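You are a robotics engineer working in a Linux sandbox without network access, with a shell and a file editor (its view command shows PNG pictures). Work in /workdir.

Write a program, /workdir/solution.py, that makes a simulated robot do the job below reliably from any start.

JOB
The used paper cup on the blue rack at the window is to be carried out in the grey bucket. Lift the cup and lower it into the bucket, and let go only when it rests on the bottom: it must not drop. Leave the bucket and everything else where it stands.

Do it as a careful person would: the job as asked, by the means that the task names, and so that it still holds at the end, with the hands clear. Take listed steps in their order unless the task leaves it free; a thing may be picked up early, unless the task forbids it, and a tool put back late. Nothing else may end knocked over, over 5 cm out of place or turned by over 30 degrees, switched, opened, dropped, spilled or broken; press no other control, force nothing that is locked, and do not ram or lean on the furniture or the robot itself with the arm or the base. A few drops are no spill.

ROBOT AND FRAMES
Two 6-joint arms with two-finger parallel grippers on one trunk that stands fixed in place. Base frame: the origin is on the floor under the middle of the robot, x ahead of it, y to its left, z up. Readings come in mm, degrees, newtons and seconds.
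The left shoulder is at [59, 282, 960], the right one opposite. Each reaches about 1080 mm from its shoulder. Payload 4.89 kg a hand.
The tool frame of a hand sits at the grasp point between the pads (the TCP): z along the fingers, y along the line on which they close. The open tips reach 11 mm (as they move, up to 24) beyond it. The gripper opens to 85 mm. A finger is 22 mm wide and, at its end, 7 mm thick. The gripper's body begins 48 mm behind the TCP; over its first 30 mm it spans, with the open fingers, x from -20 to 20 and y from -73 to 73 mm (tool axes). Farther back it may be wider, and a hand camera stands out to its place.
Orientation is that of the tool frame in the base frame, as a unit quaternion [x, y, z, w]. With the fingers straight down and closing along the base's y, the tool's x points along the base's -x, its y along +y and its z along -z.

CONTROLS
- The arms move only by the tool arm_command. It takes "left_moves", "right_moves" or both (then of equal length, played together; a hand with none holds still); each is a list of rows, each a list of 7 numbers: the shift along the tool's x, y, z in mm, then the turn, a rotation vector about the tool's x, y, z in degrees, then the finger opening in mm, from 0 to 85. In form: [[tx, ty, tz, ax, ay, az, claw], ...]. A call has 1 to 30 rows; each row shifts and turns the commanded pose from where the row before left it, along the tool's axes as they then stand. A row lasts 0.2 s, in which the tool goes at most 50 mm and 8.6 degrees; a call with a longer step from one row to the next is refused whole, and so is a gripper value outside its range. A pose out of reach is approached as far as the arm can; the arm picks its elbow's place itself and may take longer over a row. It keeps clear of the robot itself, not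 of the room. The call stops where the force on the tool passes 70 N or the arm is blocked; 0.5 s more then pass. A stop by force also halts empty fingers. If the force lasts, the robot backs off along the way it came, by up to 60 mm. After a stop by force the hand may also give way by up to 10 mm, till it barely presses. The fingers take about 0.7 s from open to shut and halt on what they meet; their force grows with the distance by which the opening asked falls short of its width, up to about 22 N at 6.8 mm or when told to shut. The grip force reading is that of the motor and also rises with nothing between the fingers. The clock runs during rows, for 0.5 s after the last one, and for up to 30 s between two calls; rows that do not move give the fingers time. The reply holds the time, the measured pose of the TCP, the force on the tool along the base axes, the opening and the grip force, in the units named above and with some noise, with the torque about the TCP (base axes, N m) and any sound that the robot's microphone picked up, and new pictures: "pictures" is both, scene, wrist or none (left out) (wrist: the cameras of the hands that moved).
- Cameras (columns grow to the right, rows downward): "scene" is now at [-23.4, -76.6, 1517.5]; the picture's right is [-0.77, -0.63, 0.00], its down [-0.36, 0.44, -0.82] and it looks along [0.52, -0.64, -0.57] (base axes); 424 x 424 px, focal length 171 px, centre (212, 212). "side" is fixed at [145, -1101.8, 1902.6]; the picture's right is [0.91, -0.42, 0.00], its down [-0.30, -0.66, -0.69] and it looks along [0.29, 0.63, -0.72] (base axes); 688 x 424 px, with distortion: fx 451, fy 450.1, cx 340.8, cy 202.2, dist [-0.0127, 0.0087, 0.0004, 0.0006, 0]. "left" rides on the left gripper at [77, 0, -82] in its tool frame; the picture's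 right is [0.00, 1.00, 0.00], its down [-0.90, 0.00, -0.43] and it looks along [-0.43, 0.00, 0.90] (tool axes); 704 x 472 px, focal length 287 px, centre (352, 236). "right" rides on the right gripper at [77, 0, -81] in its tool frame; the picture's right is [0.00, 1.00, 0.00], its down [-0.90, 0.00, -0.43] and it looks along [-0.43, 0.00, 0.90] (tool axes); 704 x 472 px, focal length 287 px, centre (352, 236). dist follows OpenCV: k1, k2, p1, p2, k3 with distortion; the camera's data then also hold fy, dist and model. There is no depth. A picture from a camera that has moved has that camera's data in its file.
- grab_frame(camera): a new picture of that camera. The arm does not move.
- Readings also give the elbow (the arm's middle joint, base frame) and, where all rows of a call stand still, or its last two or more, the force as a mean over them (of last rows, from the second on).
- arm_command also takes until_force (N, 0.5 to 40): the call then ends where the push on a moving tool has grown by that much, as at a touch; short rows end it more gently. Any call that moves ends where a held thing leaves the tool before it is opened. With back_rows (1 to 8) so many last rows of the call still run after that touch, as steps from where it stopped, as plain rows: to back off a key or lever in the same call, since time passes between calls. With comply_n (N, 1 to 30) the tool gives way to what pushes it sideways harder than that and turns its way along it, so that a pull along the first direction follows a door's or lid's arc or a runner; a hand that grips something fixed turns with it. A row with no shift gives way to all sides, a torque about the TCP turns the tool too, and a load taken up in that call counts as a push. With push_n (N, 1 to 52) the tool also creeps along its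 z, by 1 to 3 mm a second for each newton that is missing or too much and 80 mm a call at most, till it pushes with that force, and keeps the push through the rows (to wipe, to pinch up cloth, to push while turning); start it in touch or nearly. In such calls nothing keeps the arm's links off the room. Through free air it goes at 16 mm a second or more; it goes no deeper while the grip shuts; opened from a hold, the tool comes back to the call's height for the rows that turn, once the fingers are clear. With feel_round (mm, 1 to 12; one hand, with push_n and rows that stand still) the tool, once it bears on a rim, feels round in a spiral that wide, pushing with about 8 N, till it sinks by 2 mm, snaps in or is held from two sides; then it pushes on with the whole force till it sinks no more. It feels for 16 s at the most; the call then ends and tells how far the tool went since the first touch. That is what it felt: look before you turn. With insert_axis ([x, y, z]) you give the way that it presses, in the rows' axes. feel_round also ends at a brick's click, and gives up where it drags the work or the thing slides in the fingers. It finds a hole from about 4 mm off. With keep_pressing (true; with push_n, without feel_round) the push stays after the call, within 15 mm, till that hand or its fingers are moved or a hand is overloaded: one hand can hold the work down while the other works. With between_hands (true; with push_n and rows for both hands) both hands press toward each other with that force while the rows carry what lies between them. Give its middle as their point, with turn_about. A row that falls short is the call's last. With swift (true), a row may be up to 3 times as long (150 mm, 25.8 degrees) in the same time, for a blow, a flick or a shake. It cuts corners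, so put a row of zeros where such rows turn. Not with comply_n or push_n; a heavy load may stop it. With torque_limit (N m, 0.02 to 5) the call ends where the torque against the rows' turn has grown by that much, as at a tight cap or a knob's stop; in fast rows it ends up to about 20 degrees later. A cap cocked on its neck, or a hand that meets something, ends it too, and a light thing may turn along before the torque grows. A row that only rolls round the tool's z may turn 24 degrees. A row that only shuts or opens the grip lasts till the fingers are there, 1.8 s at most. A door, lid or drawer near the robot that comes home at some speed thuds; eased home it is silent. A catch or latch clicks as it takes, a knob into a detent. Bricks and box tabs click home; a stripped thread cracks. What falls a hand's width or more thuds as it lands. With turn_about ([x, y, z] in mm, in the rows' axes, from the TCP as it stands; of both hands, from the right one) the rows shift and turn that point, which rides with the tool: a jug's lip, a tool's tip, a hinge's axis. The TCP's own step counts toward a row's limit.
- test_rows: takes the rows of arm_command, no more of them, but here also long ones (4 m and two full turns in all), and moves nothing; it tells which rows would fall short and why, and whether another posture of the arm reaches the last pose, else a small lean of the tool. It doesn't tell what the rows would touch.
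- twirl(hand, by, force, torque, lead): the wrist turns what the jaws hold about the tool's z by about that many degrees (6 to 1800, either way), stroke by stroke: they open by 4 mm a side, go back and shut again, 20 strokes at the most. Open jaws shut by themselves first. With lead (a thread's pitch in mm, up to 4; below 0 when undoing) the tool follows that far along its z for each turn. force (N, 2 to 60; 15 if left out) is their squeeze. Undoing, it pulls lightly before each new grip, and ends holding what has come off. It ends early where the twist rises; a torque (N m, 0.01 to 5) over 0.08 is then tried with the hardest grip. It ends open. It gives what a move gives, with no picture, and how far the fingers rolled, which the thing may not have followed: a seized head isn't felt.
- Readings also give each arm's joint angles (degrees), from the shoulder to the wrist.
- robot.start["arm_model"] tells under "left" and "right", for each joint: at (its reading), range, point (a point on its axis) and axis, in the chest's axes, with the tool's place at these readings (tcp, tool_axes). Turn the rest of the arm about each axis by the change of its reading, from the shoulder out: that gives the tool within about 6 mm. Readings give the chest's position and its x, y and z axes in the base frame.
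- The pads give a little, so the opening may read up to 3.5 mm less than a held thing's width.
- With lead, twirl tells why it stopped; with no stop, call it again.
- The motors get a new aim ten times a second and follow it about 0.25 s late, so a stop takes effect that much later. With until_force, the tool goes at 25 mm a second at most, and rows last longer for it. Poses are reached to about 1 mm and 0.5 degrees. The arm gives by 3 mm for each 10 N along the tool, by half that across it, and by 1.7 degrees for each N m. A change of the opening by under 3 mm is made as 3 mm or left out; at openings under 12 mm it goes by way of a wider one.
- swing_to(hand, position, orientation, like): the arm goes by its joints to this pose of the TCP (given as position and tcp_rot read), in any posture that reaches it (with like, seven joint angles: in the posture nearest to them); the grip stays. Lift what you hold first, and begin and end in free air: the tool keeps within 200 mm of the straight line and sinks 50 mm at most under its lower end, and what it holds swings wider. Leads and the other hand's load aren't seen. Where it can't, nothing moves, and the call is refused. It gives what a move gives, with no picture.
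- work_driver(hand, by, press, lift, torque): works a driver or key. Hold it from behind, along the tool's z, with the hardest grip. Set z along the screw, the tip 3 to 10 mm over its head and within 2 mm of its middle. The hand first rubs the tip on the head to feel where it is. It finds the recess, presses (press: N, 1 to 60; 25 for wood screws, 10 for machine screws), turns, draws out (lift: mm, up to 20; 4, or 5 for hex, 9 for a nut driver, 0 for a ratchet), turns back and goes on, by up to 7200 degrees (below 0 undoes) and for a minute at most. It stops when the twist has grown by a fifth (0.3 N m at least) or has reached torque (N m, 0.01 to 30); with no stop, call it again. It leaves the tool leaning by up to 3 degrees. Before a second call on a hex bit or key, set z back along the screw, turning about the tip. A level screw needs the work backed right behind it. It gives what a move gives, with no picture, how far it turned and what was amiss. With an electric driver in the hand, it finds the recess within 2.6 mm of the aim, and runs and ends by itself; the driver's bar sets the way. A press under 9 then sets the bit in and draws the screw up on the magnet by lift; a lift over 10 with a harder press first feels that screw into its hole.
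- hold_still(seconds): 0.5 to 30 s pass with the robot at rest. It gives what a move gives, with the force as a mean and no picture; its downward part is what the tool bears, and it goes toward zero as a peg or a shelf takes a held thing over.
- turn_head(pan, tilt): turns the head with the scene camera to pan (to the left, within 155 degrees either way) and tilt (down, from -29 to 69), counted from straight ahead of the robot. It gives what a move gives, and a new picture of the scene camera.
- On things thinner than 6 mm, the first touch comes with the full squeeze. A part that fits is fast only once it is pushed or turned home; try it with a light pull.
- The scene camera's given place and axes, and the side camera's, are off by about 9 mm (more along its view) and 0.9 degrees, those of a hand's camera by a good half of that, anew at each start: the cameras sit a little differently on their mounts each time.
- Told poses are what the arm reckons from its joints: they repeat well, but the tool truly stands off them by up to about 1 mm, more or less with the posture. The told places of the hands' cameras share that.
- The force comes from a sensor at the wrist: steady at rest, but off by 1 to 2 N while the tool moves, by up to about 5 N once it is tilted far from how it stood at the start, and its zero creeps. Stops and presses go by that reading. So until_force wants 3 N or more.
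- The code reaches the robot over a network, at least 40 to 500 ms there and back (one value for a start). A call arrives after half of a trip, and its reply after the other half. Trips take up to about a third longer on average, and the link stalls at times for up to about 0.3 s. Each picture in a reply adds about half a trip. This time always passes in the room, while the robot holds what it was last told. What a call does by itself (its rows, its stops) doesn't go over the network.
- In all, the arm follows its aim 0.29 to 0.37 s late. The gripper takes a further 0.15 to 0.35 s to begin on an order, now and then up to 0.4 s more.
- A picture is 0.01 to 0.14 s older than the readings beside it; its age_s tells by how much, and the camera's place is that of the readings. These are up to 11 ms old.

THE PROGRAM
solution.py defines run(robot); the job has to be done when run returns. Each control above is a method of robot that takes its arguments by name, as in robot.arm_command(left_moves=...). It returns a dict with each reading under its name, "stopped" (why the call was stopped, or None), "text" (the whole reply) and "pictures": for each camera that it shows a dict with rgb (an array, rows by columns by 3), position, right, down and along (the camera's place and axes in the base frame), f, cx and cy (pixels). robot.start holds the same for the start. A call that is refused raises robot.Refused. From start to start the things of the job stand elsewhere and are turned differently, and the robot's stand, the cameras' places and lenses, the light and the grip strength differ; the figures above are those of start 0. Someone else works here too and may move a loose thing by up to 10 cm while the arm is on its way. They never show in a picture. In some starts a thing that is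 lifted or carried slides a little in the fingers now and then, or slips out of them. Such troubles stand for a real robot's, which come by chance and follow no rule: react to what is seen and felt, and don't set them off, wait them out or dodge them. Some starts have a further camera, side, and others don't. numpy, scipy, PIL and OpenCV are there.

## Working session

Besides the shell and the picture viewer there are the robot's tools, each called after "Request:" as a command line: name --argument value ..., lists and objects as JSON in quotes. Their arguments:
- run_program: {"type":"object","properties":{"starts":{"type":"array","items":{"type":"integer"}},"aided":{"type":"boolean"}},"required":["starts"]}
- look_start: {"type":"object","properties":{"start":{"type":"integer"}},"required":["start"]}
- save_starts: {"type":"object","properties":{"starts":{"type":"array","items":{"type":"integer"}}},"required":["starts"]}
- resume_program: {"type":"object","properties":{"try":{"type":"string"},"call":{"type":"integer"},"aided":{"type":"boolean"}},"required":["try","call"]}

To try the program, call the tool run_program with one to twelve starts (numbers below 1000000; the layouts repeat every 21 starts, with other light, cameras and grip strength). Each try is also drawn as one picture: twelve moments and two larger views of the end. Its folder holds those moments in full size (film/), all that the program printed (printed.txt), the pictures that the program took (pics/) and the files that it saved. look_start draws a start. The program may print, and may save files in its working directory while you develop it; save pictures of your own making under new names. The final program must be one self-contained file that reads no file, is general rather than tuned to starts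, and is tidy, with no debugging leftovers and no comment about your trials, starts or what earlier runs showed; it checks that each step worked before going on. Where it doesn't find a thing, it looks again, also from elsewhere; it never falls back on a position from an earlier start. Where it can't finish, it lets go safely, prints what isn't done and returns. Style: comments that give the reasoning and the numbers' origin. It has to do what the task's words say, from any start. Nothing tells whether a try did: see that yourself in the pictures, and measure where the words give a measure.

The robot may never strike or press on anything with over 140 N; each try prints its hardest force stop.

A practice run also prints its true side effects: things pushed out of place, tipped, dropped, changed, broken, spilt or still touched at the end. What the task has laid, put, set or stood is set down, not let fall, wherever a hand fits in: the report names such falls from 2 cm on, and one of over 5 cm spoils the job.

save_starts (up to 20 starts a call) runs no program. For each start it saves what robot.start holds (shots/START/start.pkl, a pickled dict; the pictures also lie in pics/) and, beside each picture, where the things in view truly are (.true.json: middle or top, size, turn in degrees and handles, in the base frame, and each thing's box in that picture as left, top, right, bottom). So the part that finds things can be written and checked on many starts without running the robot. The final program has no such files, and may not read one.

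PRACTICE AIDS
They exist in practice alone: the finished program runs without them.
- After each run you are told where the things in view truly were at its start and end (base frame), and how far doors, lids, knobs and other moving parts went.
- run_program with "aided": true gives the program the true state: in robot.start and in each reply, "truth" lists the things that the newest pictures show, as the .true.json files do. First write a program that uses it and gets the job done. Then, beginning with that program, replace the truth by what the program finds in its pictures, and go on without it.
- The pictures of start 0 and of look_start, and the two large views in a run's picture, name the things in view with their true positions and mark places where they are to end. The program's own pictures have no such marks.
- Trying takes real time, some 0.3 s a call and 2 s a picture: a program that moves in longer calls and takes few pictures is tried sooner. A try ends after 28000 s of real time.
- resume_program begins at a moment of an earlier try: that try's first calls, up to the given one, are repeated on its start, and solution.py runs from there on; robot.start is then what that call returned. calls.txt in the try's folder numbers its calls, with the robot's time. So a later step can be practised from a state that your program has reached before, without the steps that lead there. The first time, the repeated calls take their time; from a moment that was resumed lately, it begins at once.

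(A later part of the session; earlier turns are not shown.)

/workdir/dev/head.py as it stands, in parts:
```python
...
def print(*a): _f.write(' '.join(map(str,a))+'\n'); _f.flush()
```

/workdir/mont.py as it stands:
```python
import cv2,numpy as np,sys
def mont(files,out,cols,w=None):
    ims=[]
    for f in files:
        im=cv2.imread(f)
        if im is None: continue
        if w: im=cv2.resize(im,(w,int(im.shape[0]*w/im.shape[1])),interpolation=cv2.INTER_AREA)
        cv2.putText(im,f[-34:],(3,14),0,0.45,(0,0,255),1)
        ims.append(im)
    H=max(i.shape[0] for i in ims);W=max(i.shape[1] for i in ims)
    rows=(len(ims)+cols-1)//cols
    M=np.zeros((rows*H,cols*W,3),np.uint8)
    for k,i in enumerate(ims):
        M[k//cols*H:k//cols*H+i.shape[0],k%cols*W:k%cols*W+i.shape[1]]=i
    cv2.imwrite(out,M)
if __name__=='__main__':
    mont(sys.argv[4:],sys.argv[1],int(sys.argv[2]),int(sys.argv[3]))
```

Request:
run_program --starts '[21,23,24,26,31,32,34,40,41,38]' --aided true

```text
start 21: the program ran to its end; ended at 12 s after 11 calls; force stops 0; side effects: none; picture: runs/009_start21/film.png
truly, at the start (base frame, mm): paper cup middle [448.0, -416.0, 1005.0], turned 21.0 degrees; bucket middle [441.0, -686.0, 1102.0], turned 61.0 degrees; oil filter middle [706.0, -15.0, 1018.0], turned -135.0 degrees
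truly, at the end (base frame, mm): paper cup middle [448.0, -416.0, 1005.0], turned 21.0 degrees; bucket middle [441.0, -686.0, 1102.0], turned 61.0 degrees; oil filter middle [508.0, -242.0, 1024.0], turned -135.0 degrees; belt tensioner box middle [563.0, -413.0, 1030.0], turned -147.0 degrees; water pump box middle [676.0, -243.0, 1055.0], turned -147.0 degrees; water pump box middle [762.0, -496.0, 1225.0], turned -138.0 degrees; oil filter middle [601.0, -134.0, 1018.0], turned -135.0 degrees
truly, parts that move: bucket handle turns from 93 (shut) to -93 (open) degrees: 93 at the start, 93 to 93 on the way, 93 at the end

start 23: the program ran to its end; ended at 14 s after 11 calls; force stops 0; side effects: none; picture: runs/009_start23/film.png
truly, at the start (base frame, mm): paper cup middle [603.0, 201.0, 1036.0], turned -76.0 degrees; bucket middle [653.0, -120.0, 1102.0], turned -163.0 degrees; bucket handle middle [615.0, 7.0, 1208.0], turned to 93.0 degrees (shut 93.0, open -93.0)
truly, at the end (base frame, mm): paper cup middle [603.0, 201.0, 1036.0], turned -76.0 degrees; bucket middle [653.0, -120.0, 1102.0], turned -163.0 degrees; bucket handle middle [615.0, 7.0, 1208.0], turned to 93.0 degrees (shut 93.0, open -93.0); oil filter middle [580.0, 342.0, 1024.0], turned -90.0 degrees; belt tensioner box middle [740.0, 261.0, 1030.0], turned -102.0 degrees
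truly, parts that move: bucket handle turns from 93 (shut) to -93 (open) degrees: 93 at the start, 93 to 93 on the way, 93 at the end

start 24: the program ran to its end; ended at 13 s after 11 calls; force stops 0; side effects: none; picture: runs/009_start24/film.png
truly, at the start (base frame, mm): paper cup middle [565.0, 84.0, 1036.0], turned 85.0 degrees; bucket middle [848.0, -134.0, 1102.0], turned -81.0 degrees; bucket handle middle [717.0, -155.0, 1208.0], turned to 93.0 degrees (shut 93.0, open -93.0)
truly, at the end (base frame, mm): paper cup middle [565.0, 84.0, 1036.0], turned 85.0 degrees; bucket middle [848.0, -134.0, 1102.0], turned -81.0 degrees; bucket handle middle [717.0, -155.0, 1208.0], turned to 93.0 degrees (shut 93.0, open -93.0); oil filter middle [580.0, 274.0, 1024.0], turned -90.0 degrees; belt tensioner box middle [740.0, 192.0, 1030.0], turned -102.0 degrees
truly, parts that move: bucket handle turns from 93 (shut) to -93 (open) degrees: 93 at the start, 93 to 93 on the way, 93 at the end

start 26: the program ran to its end; ended at 14 s after 11 calls; force stops 0; side effects: none; picture: runs/009_start26/film.png
truly, at the start (base frame, mm): paper cup middle [595.0, -6.0, 1036.0], turned -16.0 degrees; bucket middle [640.0, -224.0, 1102.0], turned 2.0 degrees; bucket handle middle [644.0, -357.0, 1208.0], turned to 93.0 degrees (shut 93.0, open -93.0)
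truly, at the end (base frame, mm): paper cup middle [595.0, -6.0, 1036.0], turned -16.0 degrees; bucket middle [640.0, -224.0, 1102.0], turned 2.0 degrees; oil filter middle [580.0, 182.0, 1024.0], turned -90.0 degrees; belt tensioner box middle [740.0, 100.0, 1030.0], turned -102.0 degrees; bucket handle middle [644.0, -357.0, 1208.0], turned to 93.0 degrees (shut 93.0, open -93.0)
truly, parts that move: bucket handle turns from 93 (shut) to -93 (open) degrees: 93 at the start, 93 to 93 on the way, 93 at the end

start 31: the program ran to its end; ended at 12 s after 11 calls; force stops 0; side effects: none; picture: runs/009_start31/film.png
truly, at the start (base frame, mm): paper cup middle [471.0, 146.0, 1036.0], turned 100.0 degrees; bucket middle [790.0, -192.0, 1102.0], turned -9.0 degrees
truly, at the end (base frame, mm): paper cup middle [471.0, 146.0, 1036.0], turned 100.0 degrees; bucket middle [790.0, -192.0, 1102.0], turned -9.0 degrees; oil filter middle [480.0, 337.0, 1024.0], turned -90.0 degrees; belt tensioner box middle [640.0, 256.0, 1030.0], turned -102.0 degrees

start 32: the program ran to its end; ended at 12 s after 11 calls; force stops 0; side effects: none; picture: runs/009_start32/film.png
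truly, at the start (base frame, mm): paper cup middle [620.0, 5.0, 1036.0], turned -101.0 degrees; bucket middle [855.0, -317.0, 1102.0], turned 166.0 degrees
truly, at the end (base frame, mm): paper cup middle [620.0, 5.0, 1036.0], turned -101.0 degrees; bucket middle [855.0, -317.0, 1102.0], turned 166.0 degrees; oil filter middle [580.0, 232.0, 1024.0], turned -90.0 degrees; belt tensioner box middle [740.0, 150.0, 1030.0], turned -102.0 degrees; bucket handle middle [888.0, -188.0, 1208.0], turned to 93.0 degrees (shut 93.0, open -93.0)
truly, parts that move: bucket handle turns from 93 (shut) to -93 (open) degrees: 93 at the start, 93 to 93 on the way, 93 at the end

start 34: the program ran to its end; ended at 14 s after 11 calls; force stops 0; side effects: none; picture: runs/009_start34/film.png
truly, at the start (base frame, mm): paper cup middle [624.0, -187.0, 1036.0], turned 39.0 degrees; bucket middle [726.0, -506.0, 1102.0], turned -67.0 degrees; oil filter middle [560.0, 365.0, 1018.0], turned -90.0 degrees; oil filter middle [570.0, 205.0, 1018.0], turned -90.0 degrees; water pump box middle [680.0, 361.0, 1055.0], turned -102.0 degrees; water pump box middle [700.0, 182.0, 1055.0], turned -102.0 degrees; oil filter middle [580.0, 63.0, 1024.0], turned -90.0 degrees; bucket handle middle [604.0, -559.0, 1208.0], turned to 93.0 degrees (shut 93.0, open -93.0); belt tensioner box middle [740.0, -18.0, 1030.0], turned -102.0 degrees
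truly, at the end (base frame, mm): paper cup middle [624.0, -187.0, 1036.0], turned 39.0 degrees; bucket middle [726.0, -506.0, 1102.0], turned -67.0 degrees; oil filter middle [580.0, 63.0, 1024.0], turned -90.0 degrees; belt tensioner box middle [740.0, -18.0, 1030.0], turned -102.0 degrees; bucket handle middle [604.0, -559.0, 1208.0], turned to 93.0 degrees (shut 93.0, open -93.0)
truly, parts that move: bucket handle turns from 93 (shut) to -93 (open) degrees: 93 at the start, 93 to 93 on the way, 93 at the end

start 40: the program ran to its end; ended at 15 s after 11 calls; force stops 0; side effects: none; picture: runs/009_start40/film.png
truly, at the start (base frame, mm): paper cup middle [508.0, 280.0, 1036.0], turned 31.0 degrees; bucket middle [695.0, -129.0, 1102.0], turned 26.0 degrees
truly, at the end (base frame, mm): paper cup middle [508.0, 280.0, 1036.0], turned 31.0 degrees; bucket middle [695.0, -129.0, 1102.0], turned 26.0 degrees; oil filter middle [530.0, 394.0, 1024.0], turned -90.0 degrees; belt tensioner box middle [690.0, 312.0, 1030.0], turned -102.0 degrees

start 41: the program ran to its end; ended at 15 s after 11 calls; force stops 0; side effects: none; picture: runs/009_start41/film.png
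truly, at the start (base frame, mm): paper cup middle [556.0, -121.0, 1036.0], turned -95.0 degrees; bucket middle [827.0, -250.0, 1102.0], turned -4.0 degrees
truly, at the end (base frame, mm): paper cup middle [556.0, -121.0, 1036.0], turned -95.0 degrees; bucket middle [827.0, -250.0, 1102.0], turned -4.0 degrees; oil filter middle [580.0, 83.0, 1024.0], turned -90.0 degrees; belt tensioner box middle [740.0, 2.0, 1030.0], turned -102.0 degrees
truly, parts that move: bucket handle turns from 93 (shut) to -93 (open) degrees: 93 at the start, 93 to 93 on the way, 93 at the end

start 38: the program ran to its end; ended at 12 s after 11 calls; force stops 0; side effects: none; picture: runs/009_start38/film.png
truly, at the start (base frame, mm): paper cup middle [665.0, 164.0, 1036.0], turned -171.0 degrees; bucket middle [718.0, -146.0, 1102.0], turned -145.0 degrees; bucket handle middle [642.0, -37.0, 1208.0], turned to 93.0 degrees (shut 93.0, open -93.0)
truly, at the end (base frame, mm): paper cup middle [665.0, 164.0, 1036.0], turned -171.0 degrees; bucket middle [718.0, -146.0, 1102.0], turned -145.0 degrees; bucket handle middle [642.0, -37.0, 1208.0], turned to 93.0 degrees (shut 93.0, open -93.0); oil filter middle [630.0, 297.0, 1024.0], turned -90.0 degrees; belt tensioner box middle [790.0, 216.0, 1030.0], turned -102.0 degrees
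truly, parts that move: bucket handle turns from 93 (shut) to -93 (open) degrees: 93 at the start, 93 to 93 on the way, 93 at the end
```

```bash
cd /workdir; grep -c "stop stopped" runs/009*/log.txt | tr '\n' ' '; f=""; for d in runs/009*; do f="$f $(ls $d/pics/0*right.png | sed -n '2p;4p')"; done; python3 mont.py /tmp/a.jpg 4 450 $f
```

```text
runs/009_start21/log.txt:0 runs/009_start23/log.txt:0 runs/009_start24/log.txt:0 runs/009_start26/log.txt:0 runs/009_start31/log.txt:0 runs/009_start32/log.txt:0 runs/009_start34/log.txt:0 runs/009_start38/log.txt:0 runs/009_start40/log.txt:0 runs/009_start41/log.txt:0 
```

View /tmp/a.jpg

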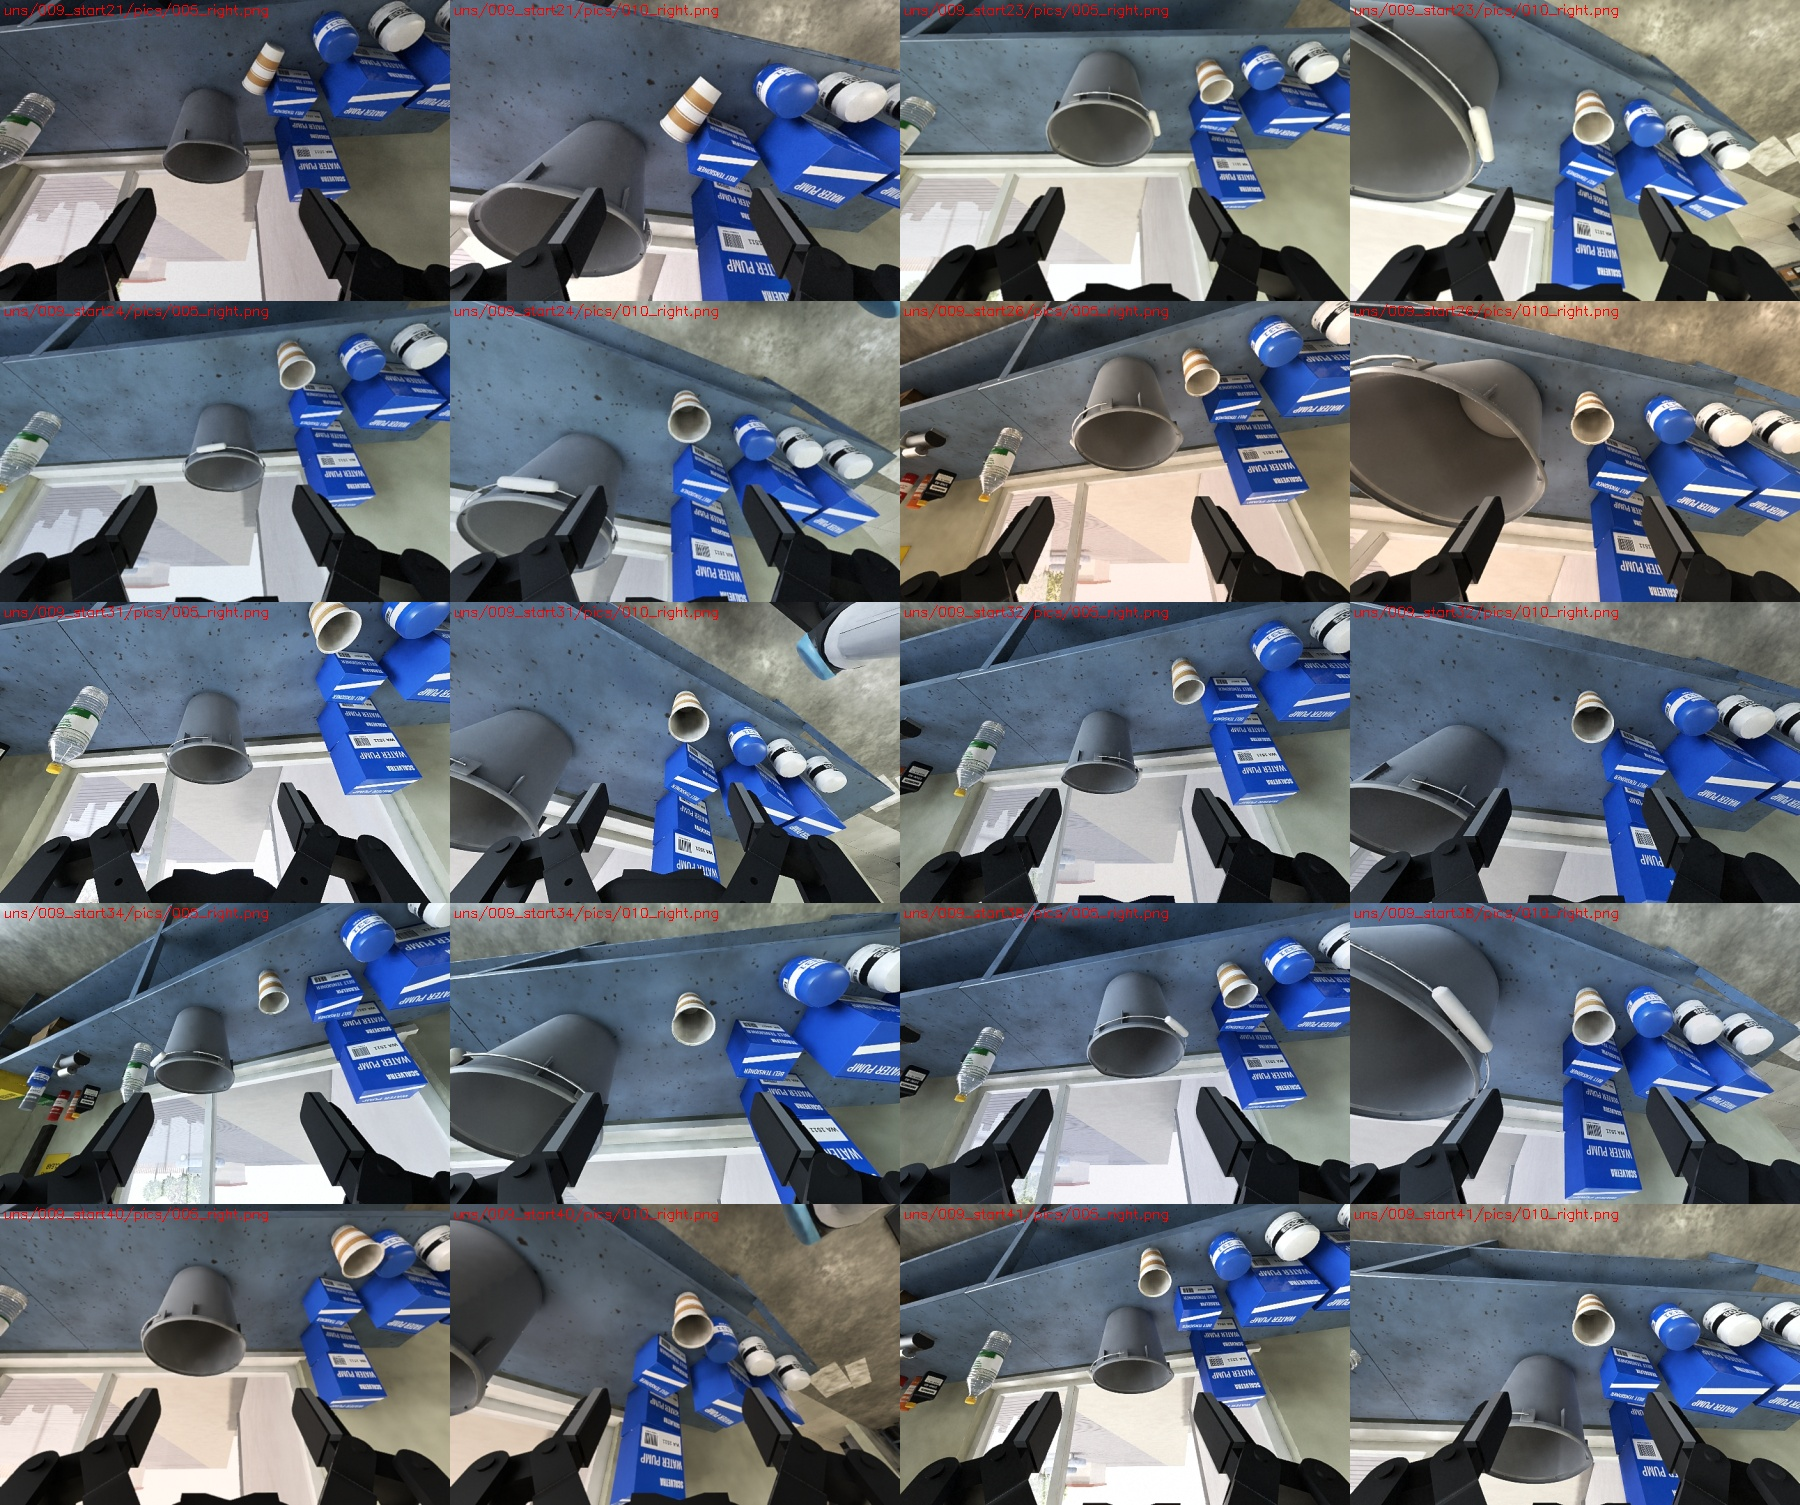

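```bash
cd /workdir && ls && ls dev runs && cat dev/head.py dev/lib0.py dev/lib1.py
```

```text
cams.py
dev
mont.py
pics
runs
shots
solution.py
start0
summ.py
dev:
e1.py
e2.py
e3.py
e4.py
e5.py
e6.py
head.py
inhand.sh
lib0.py
lib1.py
vis0.py
vis1.py

runs:
003_start1
004_start5
005_start1
005_start2
005_start3
005_start4
005_start5
005_start6
006_start10
006_start11
006_start12
006_start13
006_start14
006_start15
006_start16
006_start17
006_start18
006_start7
006_start8
006_start9
007_start0
008_start0
009_start21
009_start23
009_start24
009_start26
009_start31
009_start32
009_start34
009_start38
009_start40
009_start41
_f=open('log.txt','w')
def print(*a): _f.write(' '.join(map(str,a))+'\n'); _f.flush()
import numpy as np, pickle
from scipy.spatial.transform import Rotation as Rot
UP=np.array([0,0,1.])
def unit(v): return np.asarray(v,float)/np.linalg.norm(v)
def frame(z,x):
    z=unit(z); x=unit(x-z*np.dot(x,z)); return np.column_stack([x,np.cross(z,x),z])
def rot(axis,deg): return Rot.from_rotvec(unit(axis)*np.radians(deg)).as_matrix()
def down(yaw,pitch=0):
    # camera toward -heading
    return rot(UP,yaw)@np.diag([-1.,1,-1])@rot([0,1,0],-pitch)
class B:
    def __init__(s,robot):
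        s.r=robot; s.last=robot.start; s.op={'left':85,'right':85}; s.log=[]
    def pose(s,h): return np.array(s.last[h+'_position'],float),Rot.from_quat(s.last[h+'_tcp_rot']).as_matrix()
    def rows(s,h,p,R,step=40,turn=7):
        p0,R0=s.pose(h); rv=Rot.from_matrix(R0.T@R).as_rotvec()
        n=int(max(1,np.ceil(np.linalg.norm(p-p0)/step),np.ceil(np.degrees(np.linalg.norm(rv))/turn)))
        out=[]
        for i in range(n):
            Ri=R0@Rot.from_rotvec(rv*i/n).as_matrix()
            out.append([*map(float,Ri.T@(p-p0)/n),*map(float,np.degrees(rv)/n),s.op[h]])
        return out
    def cmd(s,h,rows,**k):
        for i in range(0,len(rows),30):
            s.last=s.r.arm_command(**{h+'_moves':rows[i:i+30]},**k)
        s.show(h); return s.last
    def show(s,h):
        l=s.last
        print(round(l['clock'],1),h,l[h+'_position'],'F',l[h+'_ft_force'],'T',l[h+'_ft_torque'],'w',l[h+'_gripper_width'],l[h+'_gripper_force'],'stop',l['stopped'])
    def go(s,h,p,R,step=40,turn=7,**k):
        p=np.array(p,float)
        s.cmd(h,s.rows(h,p,R,step,turn),**k)
        p1,R1=s.pose(h); print('    err',np.round(p1-p,1),round(np.degrees(Rot.from_matrix(R1.T@R).magnitude()),2))
    def grip(s,h,w):
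        s.op[h]=w; return s.cmd(h,[[0,0,0,0,0,0,w]])
    def snap(s,cam,tag=''):
        r=s.r.grab_frame(camera=cam); s.log.append((tag,cam,r['pictures'][cam],{k:v for k,v in s.last.items() if k!='pictures'},r.get('truth')))
        if r.get('truth'): print('   ',tag,[(t['name'],t['centre'],t.get('yaw'),t.get('tilt')) for t in r['truth'] if t['name'] in('paper cup','bucket')])
        return r
    def save(s): pickle.dump(s.log,open('log.pkl','wb'))
def thing(r,n):
    t=r['truth']; t=t['things'] if isinstance(t,dict) else t
    return [x for x in t if x['name']==n][0]
BASE=np.array([60,-420,960.])
def kin(p,R):
    w3=p-242*R[:,2]; d=(w3-BASE)[:2]
    q=np.arctan2(d[1],d[0])-np.arcsin(134/np.linalg.norm(d))
    e=np.array([np.cos(q),np.sin(q),0]); n=np.cross(UP,e)
    w1=w3-100*unit(np.cross(R[:,2],n))
    return 817-np.hypot((w1-BASE)@e,(w1-BASE)[2]),e,n
def lean(p,R,piv):
    n=kin(p,R)[2]
    for a in range(0,60):
        Q=rot(n,-a); P=piv+Q@(p-piv)
        if kin(P,Q@R)[0]>14: break
    return P,Q@R
def follow(b,h,poses,**k):
    p0,R0=b.pose(h); rows=[]
    for p,R in poses:
        rv=Rot.from_matrix(R0.T@R).as_rotvec()
        n=int(max(1,np.ceil(np.linalg.norm(p-p0)/40),np.ceil(np.degrees(np.linalg.norm(rv))/7)))
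        for i in range(n):
            Ri=R0@Rot.from_rotvec(rv*i/n).as_matrix()
            rows.append([*map(float,Ri.T@(p-p0)/n),*map(float,np.degrees(rv)/n),b.op[h]])
        p0,R0=p,R
    b.cmd(h,rows,**k)
def line(a,c,step=30):
    n=int(np.ceil(np.linalg.norm(c-a)/step)); return [a+(c-a)*(i+1)/n for i in range(n)]
def pinch(c):
    e=kin(c,down(0))[1]
    z=unit(-UP+np.tan(np.radians(7))*e)
    R=frame(z,np.cross(UP,e))
    return c+UP*58-e*38.5,R
def rel(b):
    r=b.snap('right','')
    try: t=thing(r,'paper cup')
    except IndexError: print('cup not seen'); return
    p,R=b.pose('right'); print('      in hand',np.round(R.T@(t['centre']-p),1),'tilt',t['tilt'])
```

```bash
cd /workdir && cat dev/e3.py dev/e6.py dev/vis0.py dev/vis1.py; cat /tmp/s.py /tmp/t.py; cat mont.py
```

```text
BASE=np.array([60,-420,960.])
def kin(p,R):
    w3=p-242*R[:,2]; d=(w3-BASE)[:2]
    q=np.arctan2(d[1],d[0])-np.arcsin(134/np.linalg.norm(d))
    e=np.array([np.cos(q),np.sin(q),0]); n=np.cross(UP,e)
    w1=w3-100*unit(np.cross(R[:,2],n))
    return 817-np.hypot((w1-BASE)@e,(w1-BASE)[2]),e,n
def lean(p,R,piv):
    n=kin(p,R)[2]
    for a in range(0,60):
        Q=rot(n,-a); P=piv+Q@(p-piv)
        if kin(P,Q@R)[0]>14: break
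    return P,Q@R
def follow(b,h,poses,**k):
    p0,R0=b.pose(h); rows=[]
    for p,R in poses:
        rv=Rot.from_matrix(R0.T@R).as_rotvec()
        n=int(max(1,np.ceil(np.linalg.norm(p-p0)/40),np.ceil(np.degrees(np.linalg.norm(rv))/7)))
        for i in range(n):
            Ri=R0@Rot.from_rotvec(rv*i/n).as_matrix()
            rows.append([*map(float,Ri.T@(p-p0)/n),*map(float,np.degrees(rv)/n),b.op[h]])
        p0,R0=p,R
    b.cmd(h,rows,**k)
def line(a,c,step=30):
    n=int(np.ceil(np.linalg.norm(c-a)/step)); return [a+(c-a)*(i+1)/n for i in range(n)]
def pinch(c):
    e=kin(c,down(0))[1]
    z=unit(-UP+np.tan(np.radians(7))*e)
    R=frame(z,np.cross(UP,e))
    return c+UP*58-e*38.5,R
def rel(b):
    r=b.snap('right','')
    try: t=thing(r,'paper cup')
    except IndexError: print('cup not seen'); return
    p,R=b.pose('right'); print('      in hand',np.round(R.T@(t['centre']-p),1),'tilt',t['tilt'])
def run(robot):
    b=B(robot); H='right'
    c=np.array(thing(robot.start,'paper cup')['centre']); k=np.array(thing(robot.start,'bucket')['centre'])
    b.go('left',[250,600,1420],down(30))
    b.op[H]=44
    for i in range(4):
        p,R=pinch(c)
        follow(b,H,[lean(p+UP*(200 if i==0 else 70),R,c)])
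        r=b.snap(H,'hover'); c=np.array(thing(r,'paper cup')['centre'])
        if i and np.linalg.norm(pinch(c)[0]-p)<3: break
    follow(b,H,[(p+UP*40,R),(p,R)])
    rel(b)
    b.grip(H,0); rel(b)
    def held(x):
        p,R=pinch(x); return lean(p,R,x)
    top=np.array([c[0],c[1],1235+66+30.])
    follow(b,H,[held(x) for x in line(c,c+UP*40)]); rel(b)
    follow(b,H,[held(x) for x in line(c+UP*40,top)]); rel(b)
    k=np.array(thing(robot.grab_frame(camera='scene'),'bucket')['centre'])
    k2=np.array([k[0],k[1],top[2]])-15*kin(k,down(0))[2]
    follow(b,H,[held(x) for x in line(top,k2)]); rel(b)
    low=np.array([k2[0],k2[1],1036+45.])
    follow(b,H,[held(x) for x in line(k2,low)]); rel(b)
    b.go(H,b.pose(H)[0]-UP*55,b.pose(H)[1],step=3,until_force=3); rel(b)
    b.grip(H,30); rel(b)
    follow(b,H,[held(x) for x in line(low,k2)]); rel(b)
    b.save()
def viewpose(target,heading,slant,dist,offaxis):
    R=down(heading,slant-25.4+offaxis)
    ray=rot(UP,heading)@np.array([np.sin(np.radians(slant)),0,-np.cos(np.radians(slant))])
    p=target-ray*dist-R@np.array([77,0,-81.])
    return lean(p,R,target)
def pair(b,p,R,base,tag):
    for s in(.5,-.5)[::-1]:
        b.go('right',p+R[:,1]*base*s,R); b.snap('right',tag)
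def run(robot):
    b=B(robot); H='right'
    t=thing(robot.start,'paper cup'); c=np.array(t['centre'])
    b.go('left',[400,330,1426],down(0))
    b.go('left',[250,600,1420],down(30))
    pan=robot.start['head pan, tilt'][0]
    h=rot(UP,pan)@[1,0,0]
    R=down(pan,31)
    pair(b,h*270+UP*1520-R@[77,0,-81.],R,90,'far')
    b.snap('scene','s')
    e=kin(c,down(0))[1]
    p,R=viewpose(c,np.degrees(np.arctan2(e[1],e[0]))-15,24,430,12)
    pair(b,p,R,70,'near')
    b.save()
import numpy as np, cv2
from collections import namedtuple
UP=np.array([0,0,1.])
Shape=namedtuple('Shape','height r_foot r_top bands shine')
def unit(v):
    v=np.asarray(v,float); return v/np.maximum(np.linalg.norm(v,axis=-1,keepdims=True),1e-9)
class View:
    def __init__(s,pic):
        s.rgb=pic['rgb']; s.eye=np.array(pic['position'],float)
        s.axes=np.array([pic['right'],pic['down'],pic['along']],float)
        s.f=pic['f']; s.centre=np.array([pic['cx'],pic['cy']])-.5
        log=np.log(cv2.GaussianBlur(s.rgb.astype('f4'),(0,0),0.8)+8)
        s.warm=log[...,0]-log[...,2]; s.bright=log[...,1]
    def pixel(s,P):
        c=(P-s.eye)@s.axes.T
        return c[...,:2]*s.f/np.maximum(c[...,2:],1)+s.centre
    def read(s,img,P):
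        uv=s.pixel(P).astype('f4')
        return cv2.remap(img,uv,None,cv2.INTER_LINEAR,borderMode=cv2.BORDER_CONSTANT,borderValue=np.nan)
from vis0 import *
Shape=namedtuple('Shape','height r_foot r_top r_rim bands shine step')
CUP=Shape(132.,28.5,40.,42.,((27,1),(52.5,-1),(79,1),(104,-1)),0.35,0.25)
BUCKET=Shape(265.,103.,130.,136.,(),0.0,0.12)
RACK=970.
def edges(shape,foot,axis,eye,gap):
    H,r0,r1,rr=shape[:4]
    rel=eye-foot; up=(rel*axis).sum(-1,keepdims=True)
    side=rel-up*axis; e1=unit(side+1e-6); e2=np.cross(axis,e1)
    slope=(r1-r0)/H
    limb=np.arccos(np.clip((r0+slope*up)/np.maximum(np.linalg.norm(side,axis=-1,keepdims=True),1e-6),-1,1))
    def arc(near,n,part=1.):
        half=np.where(near,limb,np.pi-limb)*part
        phi=np.where(near,0,np.pi)+half*((np.arange(n)+.5)*2/n-1)
        return np.cos(phi)[...,None]*e1[:,None]+np.sin(phi)[...,None]*e2[:,None],2*half/n+0*phi
    A=axis[:,None];F=foot[:,None]
    pts,tan,wt=[],[],[]
    for near,n,h,r in((up<H,28,H,rr),(up>0,10,0,r0)):
        out,d=arc(near,n); pts.append(F+h*A+r*out); tan.append(np.cross(A,out)*(r*d)[...,None])
    t=(np.arange(8)+.5)/8
    for s in(-1,1):
        out=(np.cos(limb)*e1+s*np.sin(limb)*e2)[:,None]
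        pts.append(F+(H*t)[:,None]*A+(r0+slope*H*t)[:,None]*out)
        tan.append(np.broadcast_to((A+slope*out)*H/8*((limb>0)&(limb<np.pi))[...,None],pts[-1].shape))
    P=np.concatenate(pts,1);T=np.concatenate(tan,1)
    N=np.cross(T,unit(P-eye));W=np.linalg.norm(N,axis=-1);N=unit(N)
    N*=np.sign((N*(P-F-A*H/2)).sum(-1,keepdims=True))
    res=[(P-gap*N,P+gap*N,W)]
    if shape.bands:
        out,d=arc(True,8,.85);G=A+slope*out;a,b,w=[],[],[]
        for h,s in shape.bands:
            Q=F+h*A+(r0+slope*h)*out
            facing=np.clip((unit(eye-Q)*(out-slope*A)).sum(-1),0,1)
            k=np.minimum(gap/np.maximum(facing,.1),10)[...,None]*s*G
            a.append(Q+k);b.append(Q-k);w.append(d*(r0+slope*h)*np.minimum(facing*2.5,1))
        res.append(tuple(np.concatenate(x,1) for x in(a,b,w)))
    return res
def match(shape,foot,axis,view,gap,parts=False):
    axis=np.broadcast_to(axis,foot.shape)
    imgs=(view.warm+shape.shine*view.bright,view.warm)
    got=0;tot=0;pp=[]
    for img,(a,b,w) in zip(imgs,edges(shape,foot,axis,view.eye,gap)):
        c=np.nan_to_num(np.tanh((view.read(img,a)-view.read(img,b))/shape.step))
        got=got+(c*w).sum(1);tot=tot+w.sum(1);pp.append((c*w).sum(1)/np.maximum(w.sum(1),1))
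    return pp if parts else got/tot
def refine(score,x,spread,gaps,n=160):
    rng=np.random.default_rng(0);x=np.array(x,float);sd=np.array(spread,float)
    for gap in gaps:
        for _ in range(3):
            X=x+sd*rng.standard_normal((n,len(x)));X[0]=x
            best=X[np.argsort(-score(X,gap))[:n//8]]
            x=best.mean(0);sd=.35*sd+.75*best.std(0)
    return x
def cup_pose(X,lying):
    if lying:
        a=np.radians(X[:,2]);s=np.radians(5.8)
        axis=np.stack([np.cos(a)*np.cos(s),np.sin(a)*np.cos(s),0*a+np.sin(s)],1)
        return np.stack([X[:,0],X[:,1],0*a+RACK+35],1)-66*axis,axis
    return np.stack([X[:,0],X[:,1],0*X[:,0]+RACK],1),UP
def draw(im,shape,foot,axis,view,col):
    for a,b,w in edges(shape,foot[None],np.array(axis,float).reshape(1,3),view.eye,.01):
        for u in view.pixel(a[0][w[0]>.3]): cv2.circle(im,(int(round(u[0])),int(round(u[1]))),1,col,-1)
import pickle,cv2,numpy as np,time
L=pickle.load(open('runs/007_start0/log.pkl','rb'))
def stereo(a,b):
    x=b['position']-a['position'];B=np.linalg.norm(x);x/=B
    z=a['along']-x*(a['along']@x);z/=np.linalg.norm(z);Q=np.array([x,np.cross(z,x),z])
    K=np.array([[a['f'],0,a['cx']-.5],[0,a['f'],a['cy']-.5],[0,0,1]])
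    ims=[]
    N=128
    for c in(a,b):
        C=np.array([c['right'],c['down'],c['along']])
        im=cv2.warpPerspective(c['rgb'],K@Q@C.T@np.linalg.inv(K),(704,300))
        ims.append(cv2.copyMakeBorder(im,0,0,N,0,cv2.BORDER_CONSTANT))
    m=cv2.StereoSGBM_create(0,N,5,P1=600,P2=4800,disp12MaxDiff=1,uniquenessRatio=8,speckleWindowSize=200,speckleRange=1,mode=cv2.STEREO_SGBM_MODE_HH)
    d=m.compute(*ims)[:,N:]/16.
    v,u=np.mgrid[:300,:704]
    Z=a['f']*B/np.maximum(d,.1)
    P=a['position']+np.stack([(u-K[0,2])/a['f']*Z,(v-K[1,2])/a['f']*Z,Z],-1)@Q
    return ims[0][:,N:],P,(d>4)&(u-d>3)
out=[];maps=[]
for i in(1,3):
    t=time.time();im,P,ok=stereo(L[i][2],L[i+1][2]);print(time.time()-t)
    h=cv2.applyColorMap(np.clip((P[...,2]-900)/450*255,0,255).astype('u1'),cv2.COLORMAP_TURBO);h[~ok]=0
    out.append(np.hstack([im[...,::-1],h]))
    p=P[ok];H=np.zeros((140,140));ix=((p[:,0]-100)/7).astype(int);iy=((p[:,1]+900)/7).astype(int);g=(ix>=0)&(ix<140)&(iy>=0)&(iy<140)
    np.maximum.at(H,(ix[g],iy[g]),p[g,2])
    m=cv2.applyColorMap(np.clip((H-900)/450*255,0,255).astype('u1'),cv2.COLORMAP_TURBO);m[H==0]=0
    maps.append(cv2.resize(m[::-1,::-1],(704,704),interpolation=0))
    z=p[:,2];z=z[abs(z-970)<30];print(np.percentile(z,[10,50,90]))
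cv2.imwrite('/tmp/a.jpg',np.vstack(out+[np.hstack(maps)]))
import sys;sys.path.insert(0,'dev')
from vis1 import *
import pickle,json,glob,time
def peaks(X,s,k,sep):
    out=[]
    s=s.copy()
    for _ in range(k):
        i=np.argmax(s);out.append(X[i]);s[np.linalg.norm(X[:,:2]-X[i,:2],axis=1)<sep]=-9
    return out
def grid(step): return np.stack(np.meshgrid(np.arange(300,1050,step),np.arange(-900,600,step)),-1).reshape(-1,2).astype(float)
for st in range(0,22):
    d=pickle.load(open(f'shots/{st}/start.pkl','rb'))
    th={t['name']:t for t in json.load(open(f'shots/{st}/pics/000_scene.true.json'))['things']}
    line=f'{st:2d}'
    for cam in('right','scene'):
        v=View(d['pictures'][cam]);t=time.time()
        for shape,name,step,gaps in((CUP,'paper cup',8,(7,4,2.5)),(BUCKET,'bucket',12,(10,7,5))):
            if cam=='scene': gaps=(gaps[0],6,6)
            f=lambda X,g:match(shape,*cup_pose(X,False),v,g)
            X=grid(step);s=f(X,gaps[0])
            r=[refine(f,x,[6,6],gaps,64) for x in peaks(X,s,3,60)]
            sc=[f(x[None],gaps[-1])[0] for x in r];o=np.argsort(sc)[::-1]
            e=r[o[0]]-th[name]['centre'][:2]
            line+=f' | {e[0]:5.0f} {e[1]:5.0f} {sc[o[0]]:.2f} {sc[o[1]]:.2f}'
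    print(line,f'{time.time()-t:.1f}')
import cv2,numpy as np,sys
def mont(files,out,cols,w=None):
    ims=[]
    for f in files:
        im=cv2.imread(f)
        if im is None: continue
        if w: im=cv2.resize(im,(w,int(im.shape[0]*w/im.shape[1])),interpolation=cv2.INTER_AREA)
        cv2.putText(im,f[-34:],(3,14),0,0.45,(0,0,255),1)
        ims.append(im)
    H=max(i.shape[0] for i in ims);W=max(i.shape[1] for i in ims)
    rows=(len(ims)+cols-1)//cols
    M=np.zeros((rows*H,cols*W,3),np.uint8)
    for k,i in enumerate(ims):
        M[k//cols*H:k//cols*H+i.shape[0],k%cols*W:k%cols*W+i.shape[1]]=i
    cv2.imwrite(out,M)
if __name__=='__main__':
    mont(sys.argv[4:],sys.argv[1],int(sys.argv[2]),int(sys.argv[3]))
```

View /workdir/start0/pics/000_scene.png

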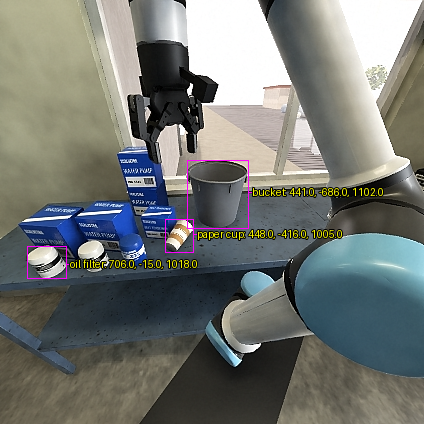

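```bash
cd /workdir && ls runs/009_start21 runs/009_start21/pics && python3 - <<'E'
import pickle,cv2,numpy as np
ims=[]
for n in (21,23,31,40):
    L=pickle.load(open(f'runs/009_start{n}/log.pkl','rb'))
    ims.append(np.hstack([L[0][2]['rgb'],L[3][2]['rgb']])[...,::-1])
cv2.imwrite('/tmp/a.jpg',np.vstack(ims))
d=pickle.load(open('shots/0/start.pkl','rb'))
print(d.keys()); print(d['arm_model']['right'])
print({k:v for k,v in d['pictures']['right'].items() if k!='rgb'})
E
```

```text
runs/009_start21:
calls.txt
film
film.png
log.pkl
log.txt
pics
printed.txt
solution.py

runs/009_start21/pics:
000_left.json
000_left.png
000_right.json
000_right.png
000_scene.json
000_scene.png
000_side.json
000_side.png
005_right.json
005_right.png
007_right.json
007_right.png
008_scene.json
008_scene.png
010_right.json
010_right.png
012_right.json
012_right.png
dict_keys(['stopped', 'text', 'clock', 'left_position', 'left_tcp_rot', 'left_ft_force', 'left_ft_torque', 'left_gripper_width', 'left_gripper_force', 'left_joint angles', 'left_elbow', 'right_position', 'right_tcp_rot', 'right_ft_force', 'right_ft_torque', 'right_gripper_width', 'right_gripper_force', 'right_joint angles', 'right_elbow', 'chest position', 'chest axes', 'head pan, tilt', 'pictures', 'arm_model'])
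{'at': [-3.3, -21.32, 0.0, 58.57, 37.26, 90.0, -3.26], 'range': [[-170.0, 170.0], [-95.0, 112.0], [0.0, 0.0], [2.0, 164.0], [-66.0, 273.0], [-170.0, 170.0], [-175.0, 175.0]], 'point': [[60.0, -420.0, 0.0], [67.9, -282.2, 0.0], [67.9, -282.2, 0.0], [-93.9, -404.1, 395.9], [143.0, -417.8, 708.0], [150.3, -291.0, 708.0], [250.1, -296.7, 608.0]], 'axis': [[0.0, 0.0, 1.0], [0.0575, 0.9983, 0.0], [0.0, 0.0, 0.0], [0.0575, 0.9983, 0.0], [-0.0575, -0.9983, 0.0], [-0.9983, 0.0575, -0.0004], [0.0004, -0.0001, -1.0]], 'slides': [False, False, False, False, False, False, False], 'tcp': [250.2, -296.7, 466.0], 'tool_axes': [[-1.0, 0.0007, -0.0004], [0.0007, 1.0, -0.0001], [0.0004, -0.0001, -1.0]]}
{'position': array([ 173. , -296.4, 1506.8]), 'right': array([8.0e-04, 1.0e+00, 1.1e-03]), 'down': array([ 0.9025, -0.0013,  0.4306]), 'along': array([ 4.306e-01,  7.000e-04, -9.025e-01]), 'f': 287.4, 'cx': 352.0, 'cy': 236.0, 'age_s': 0.082}
```

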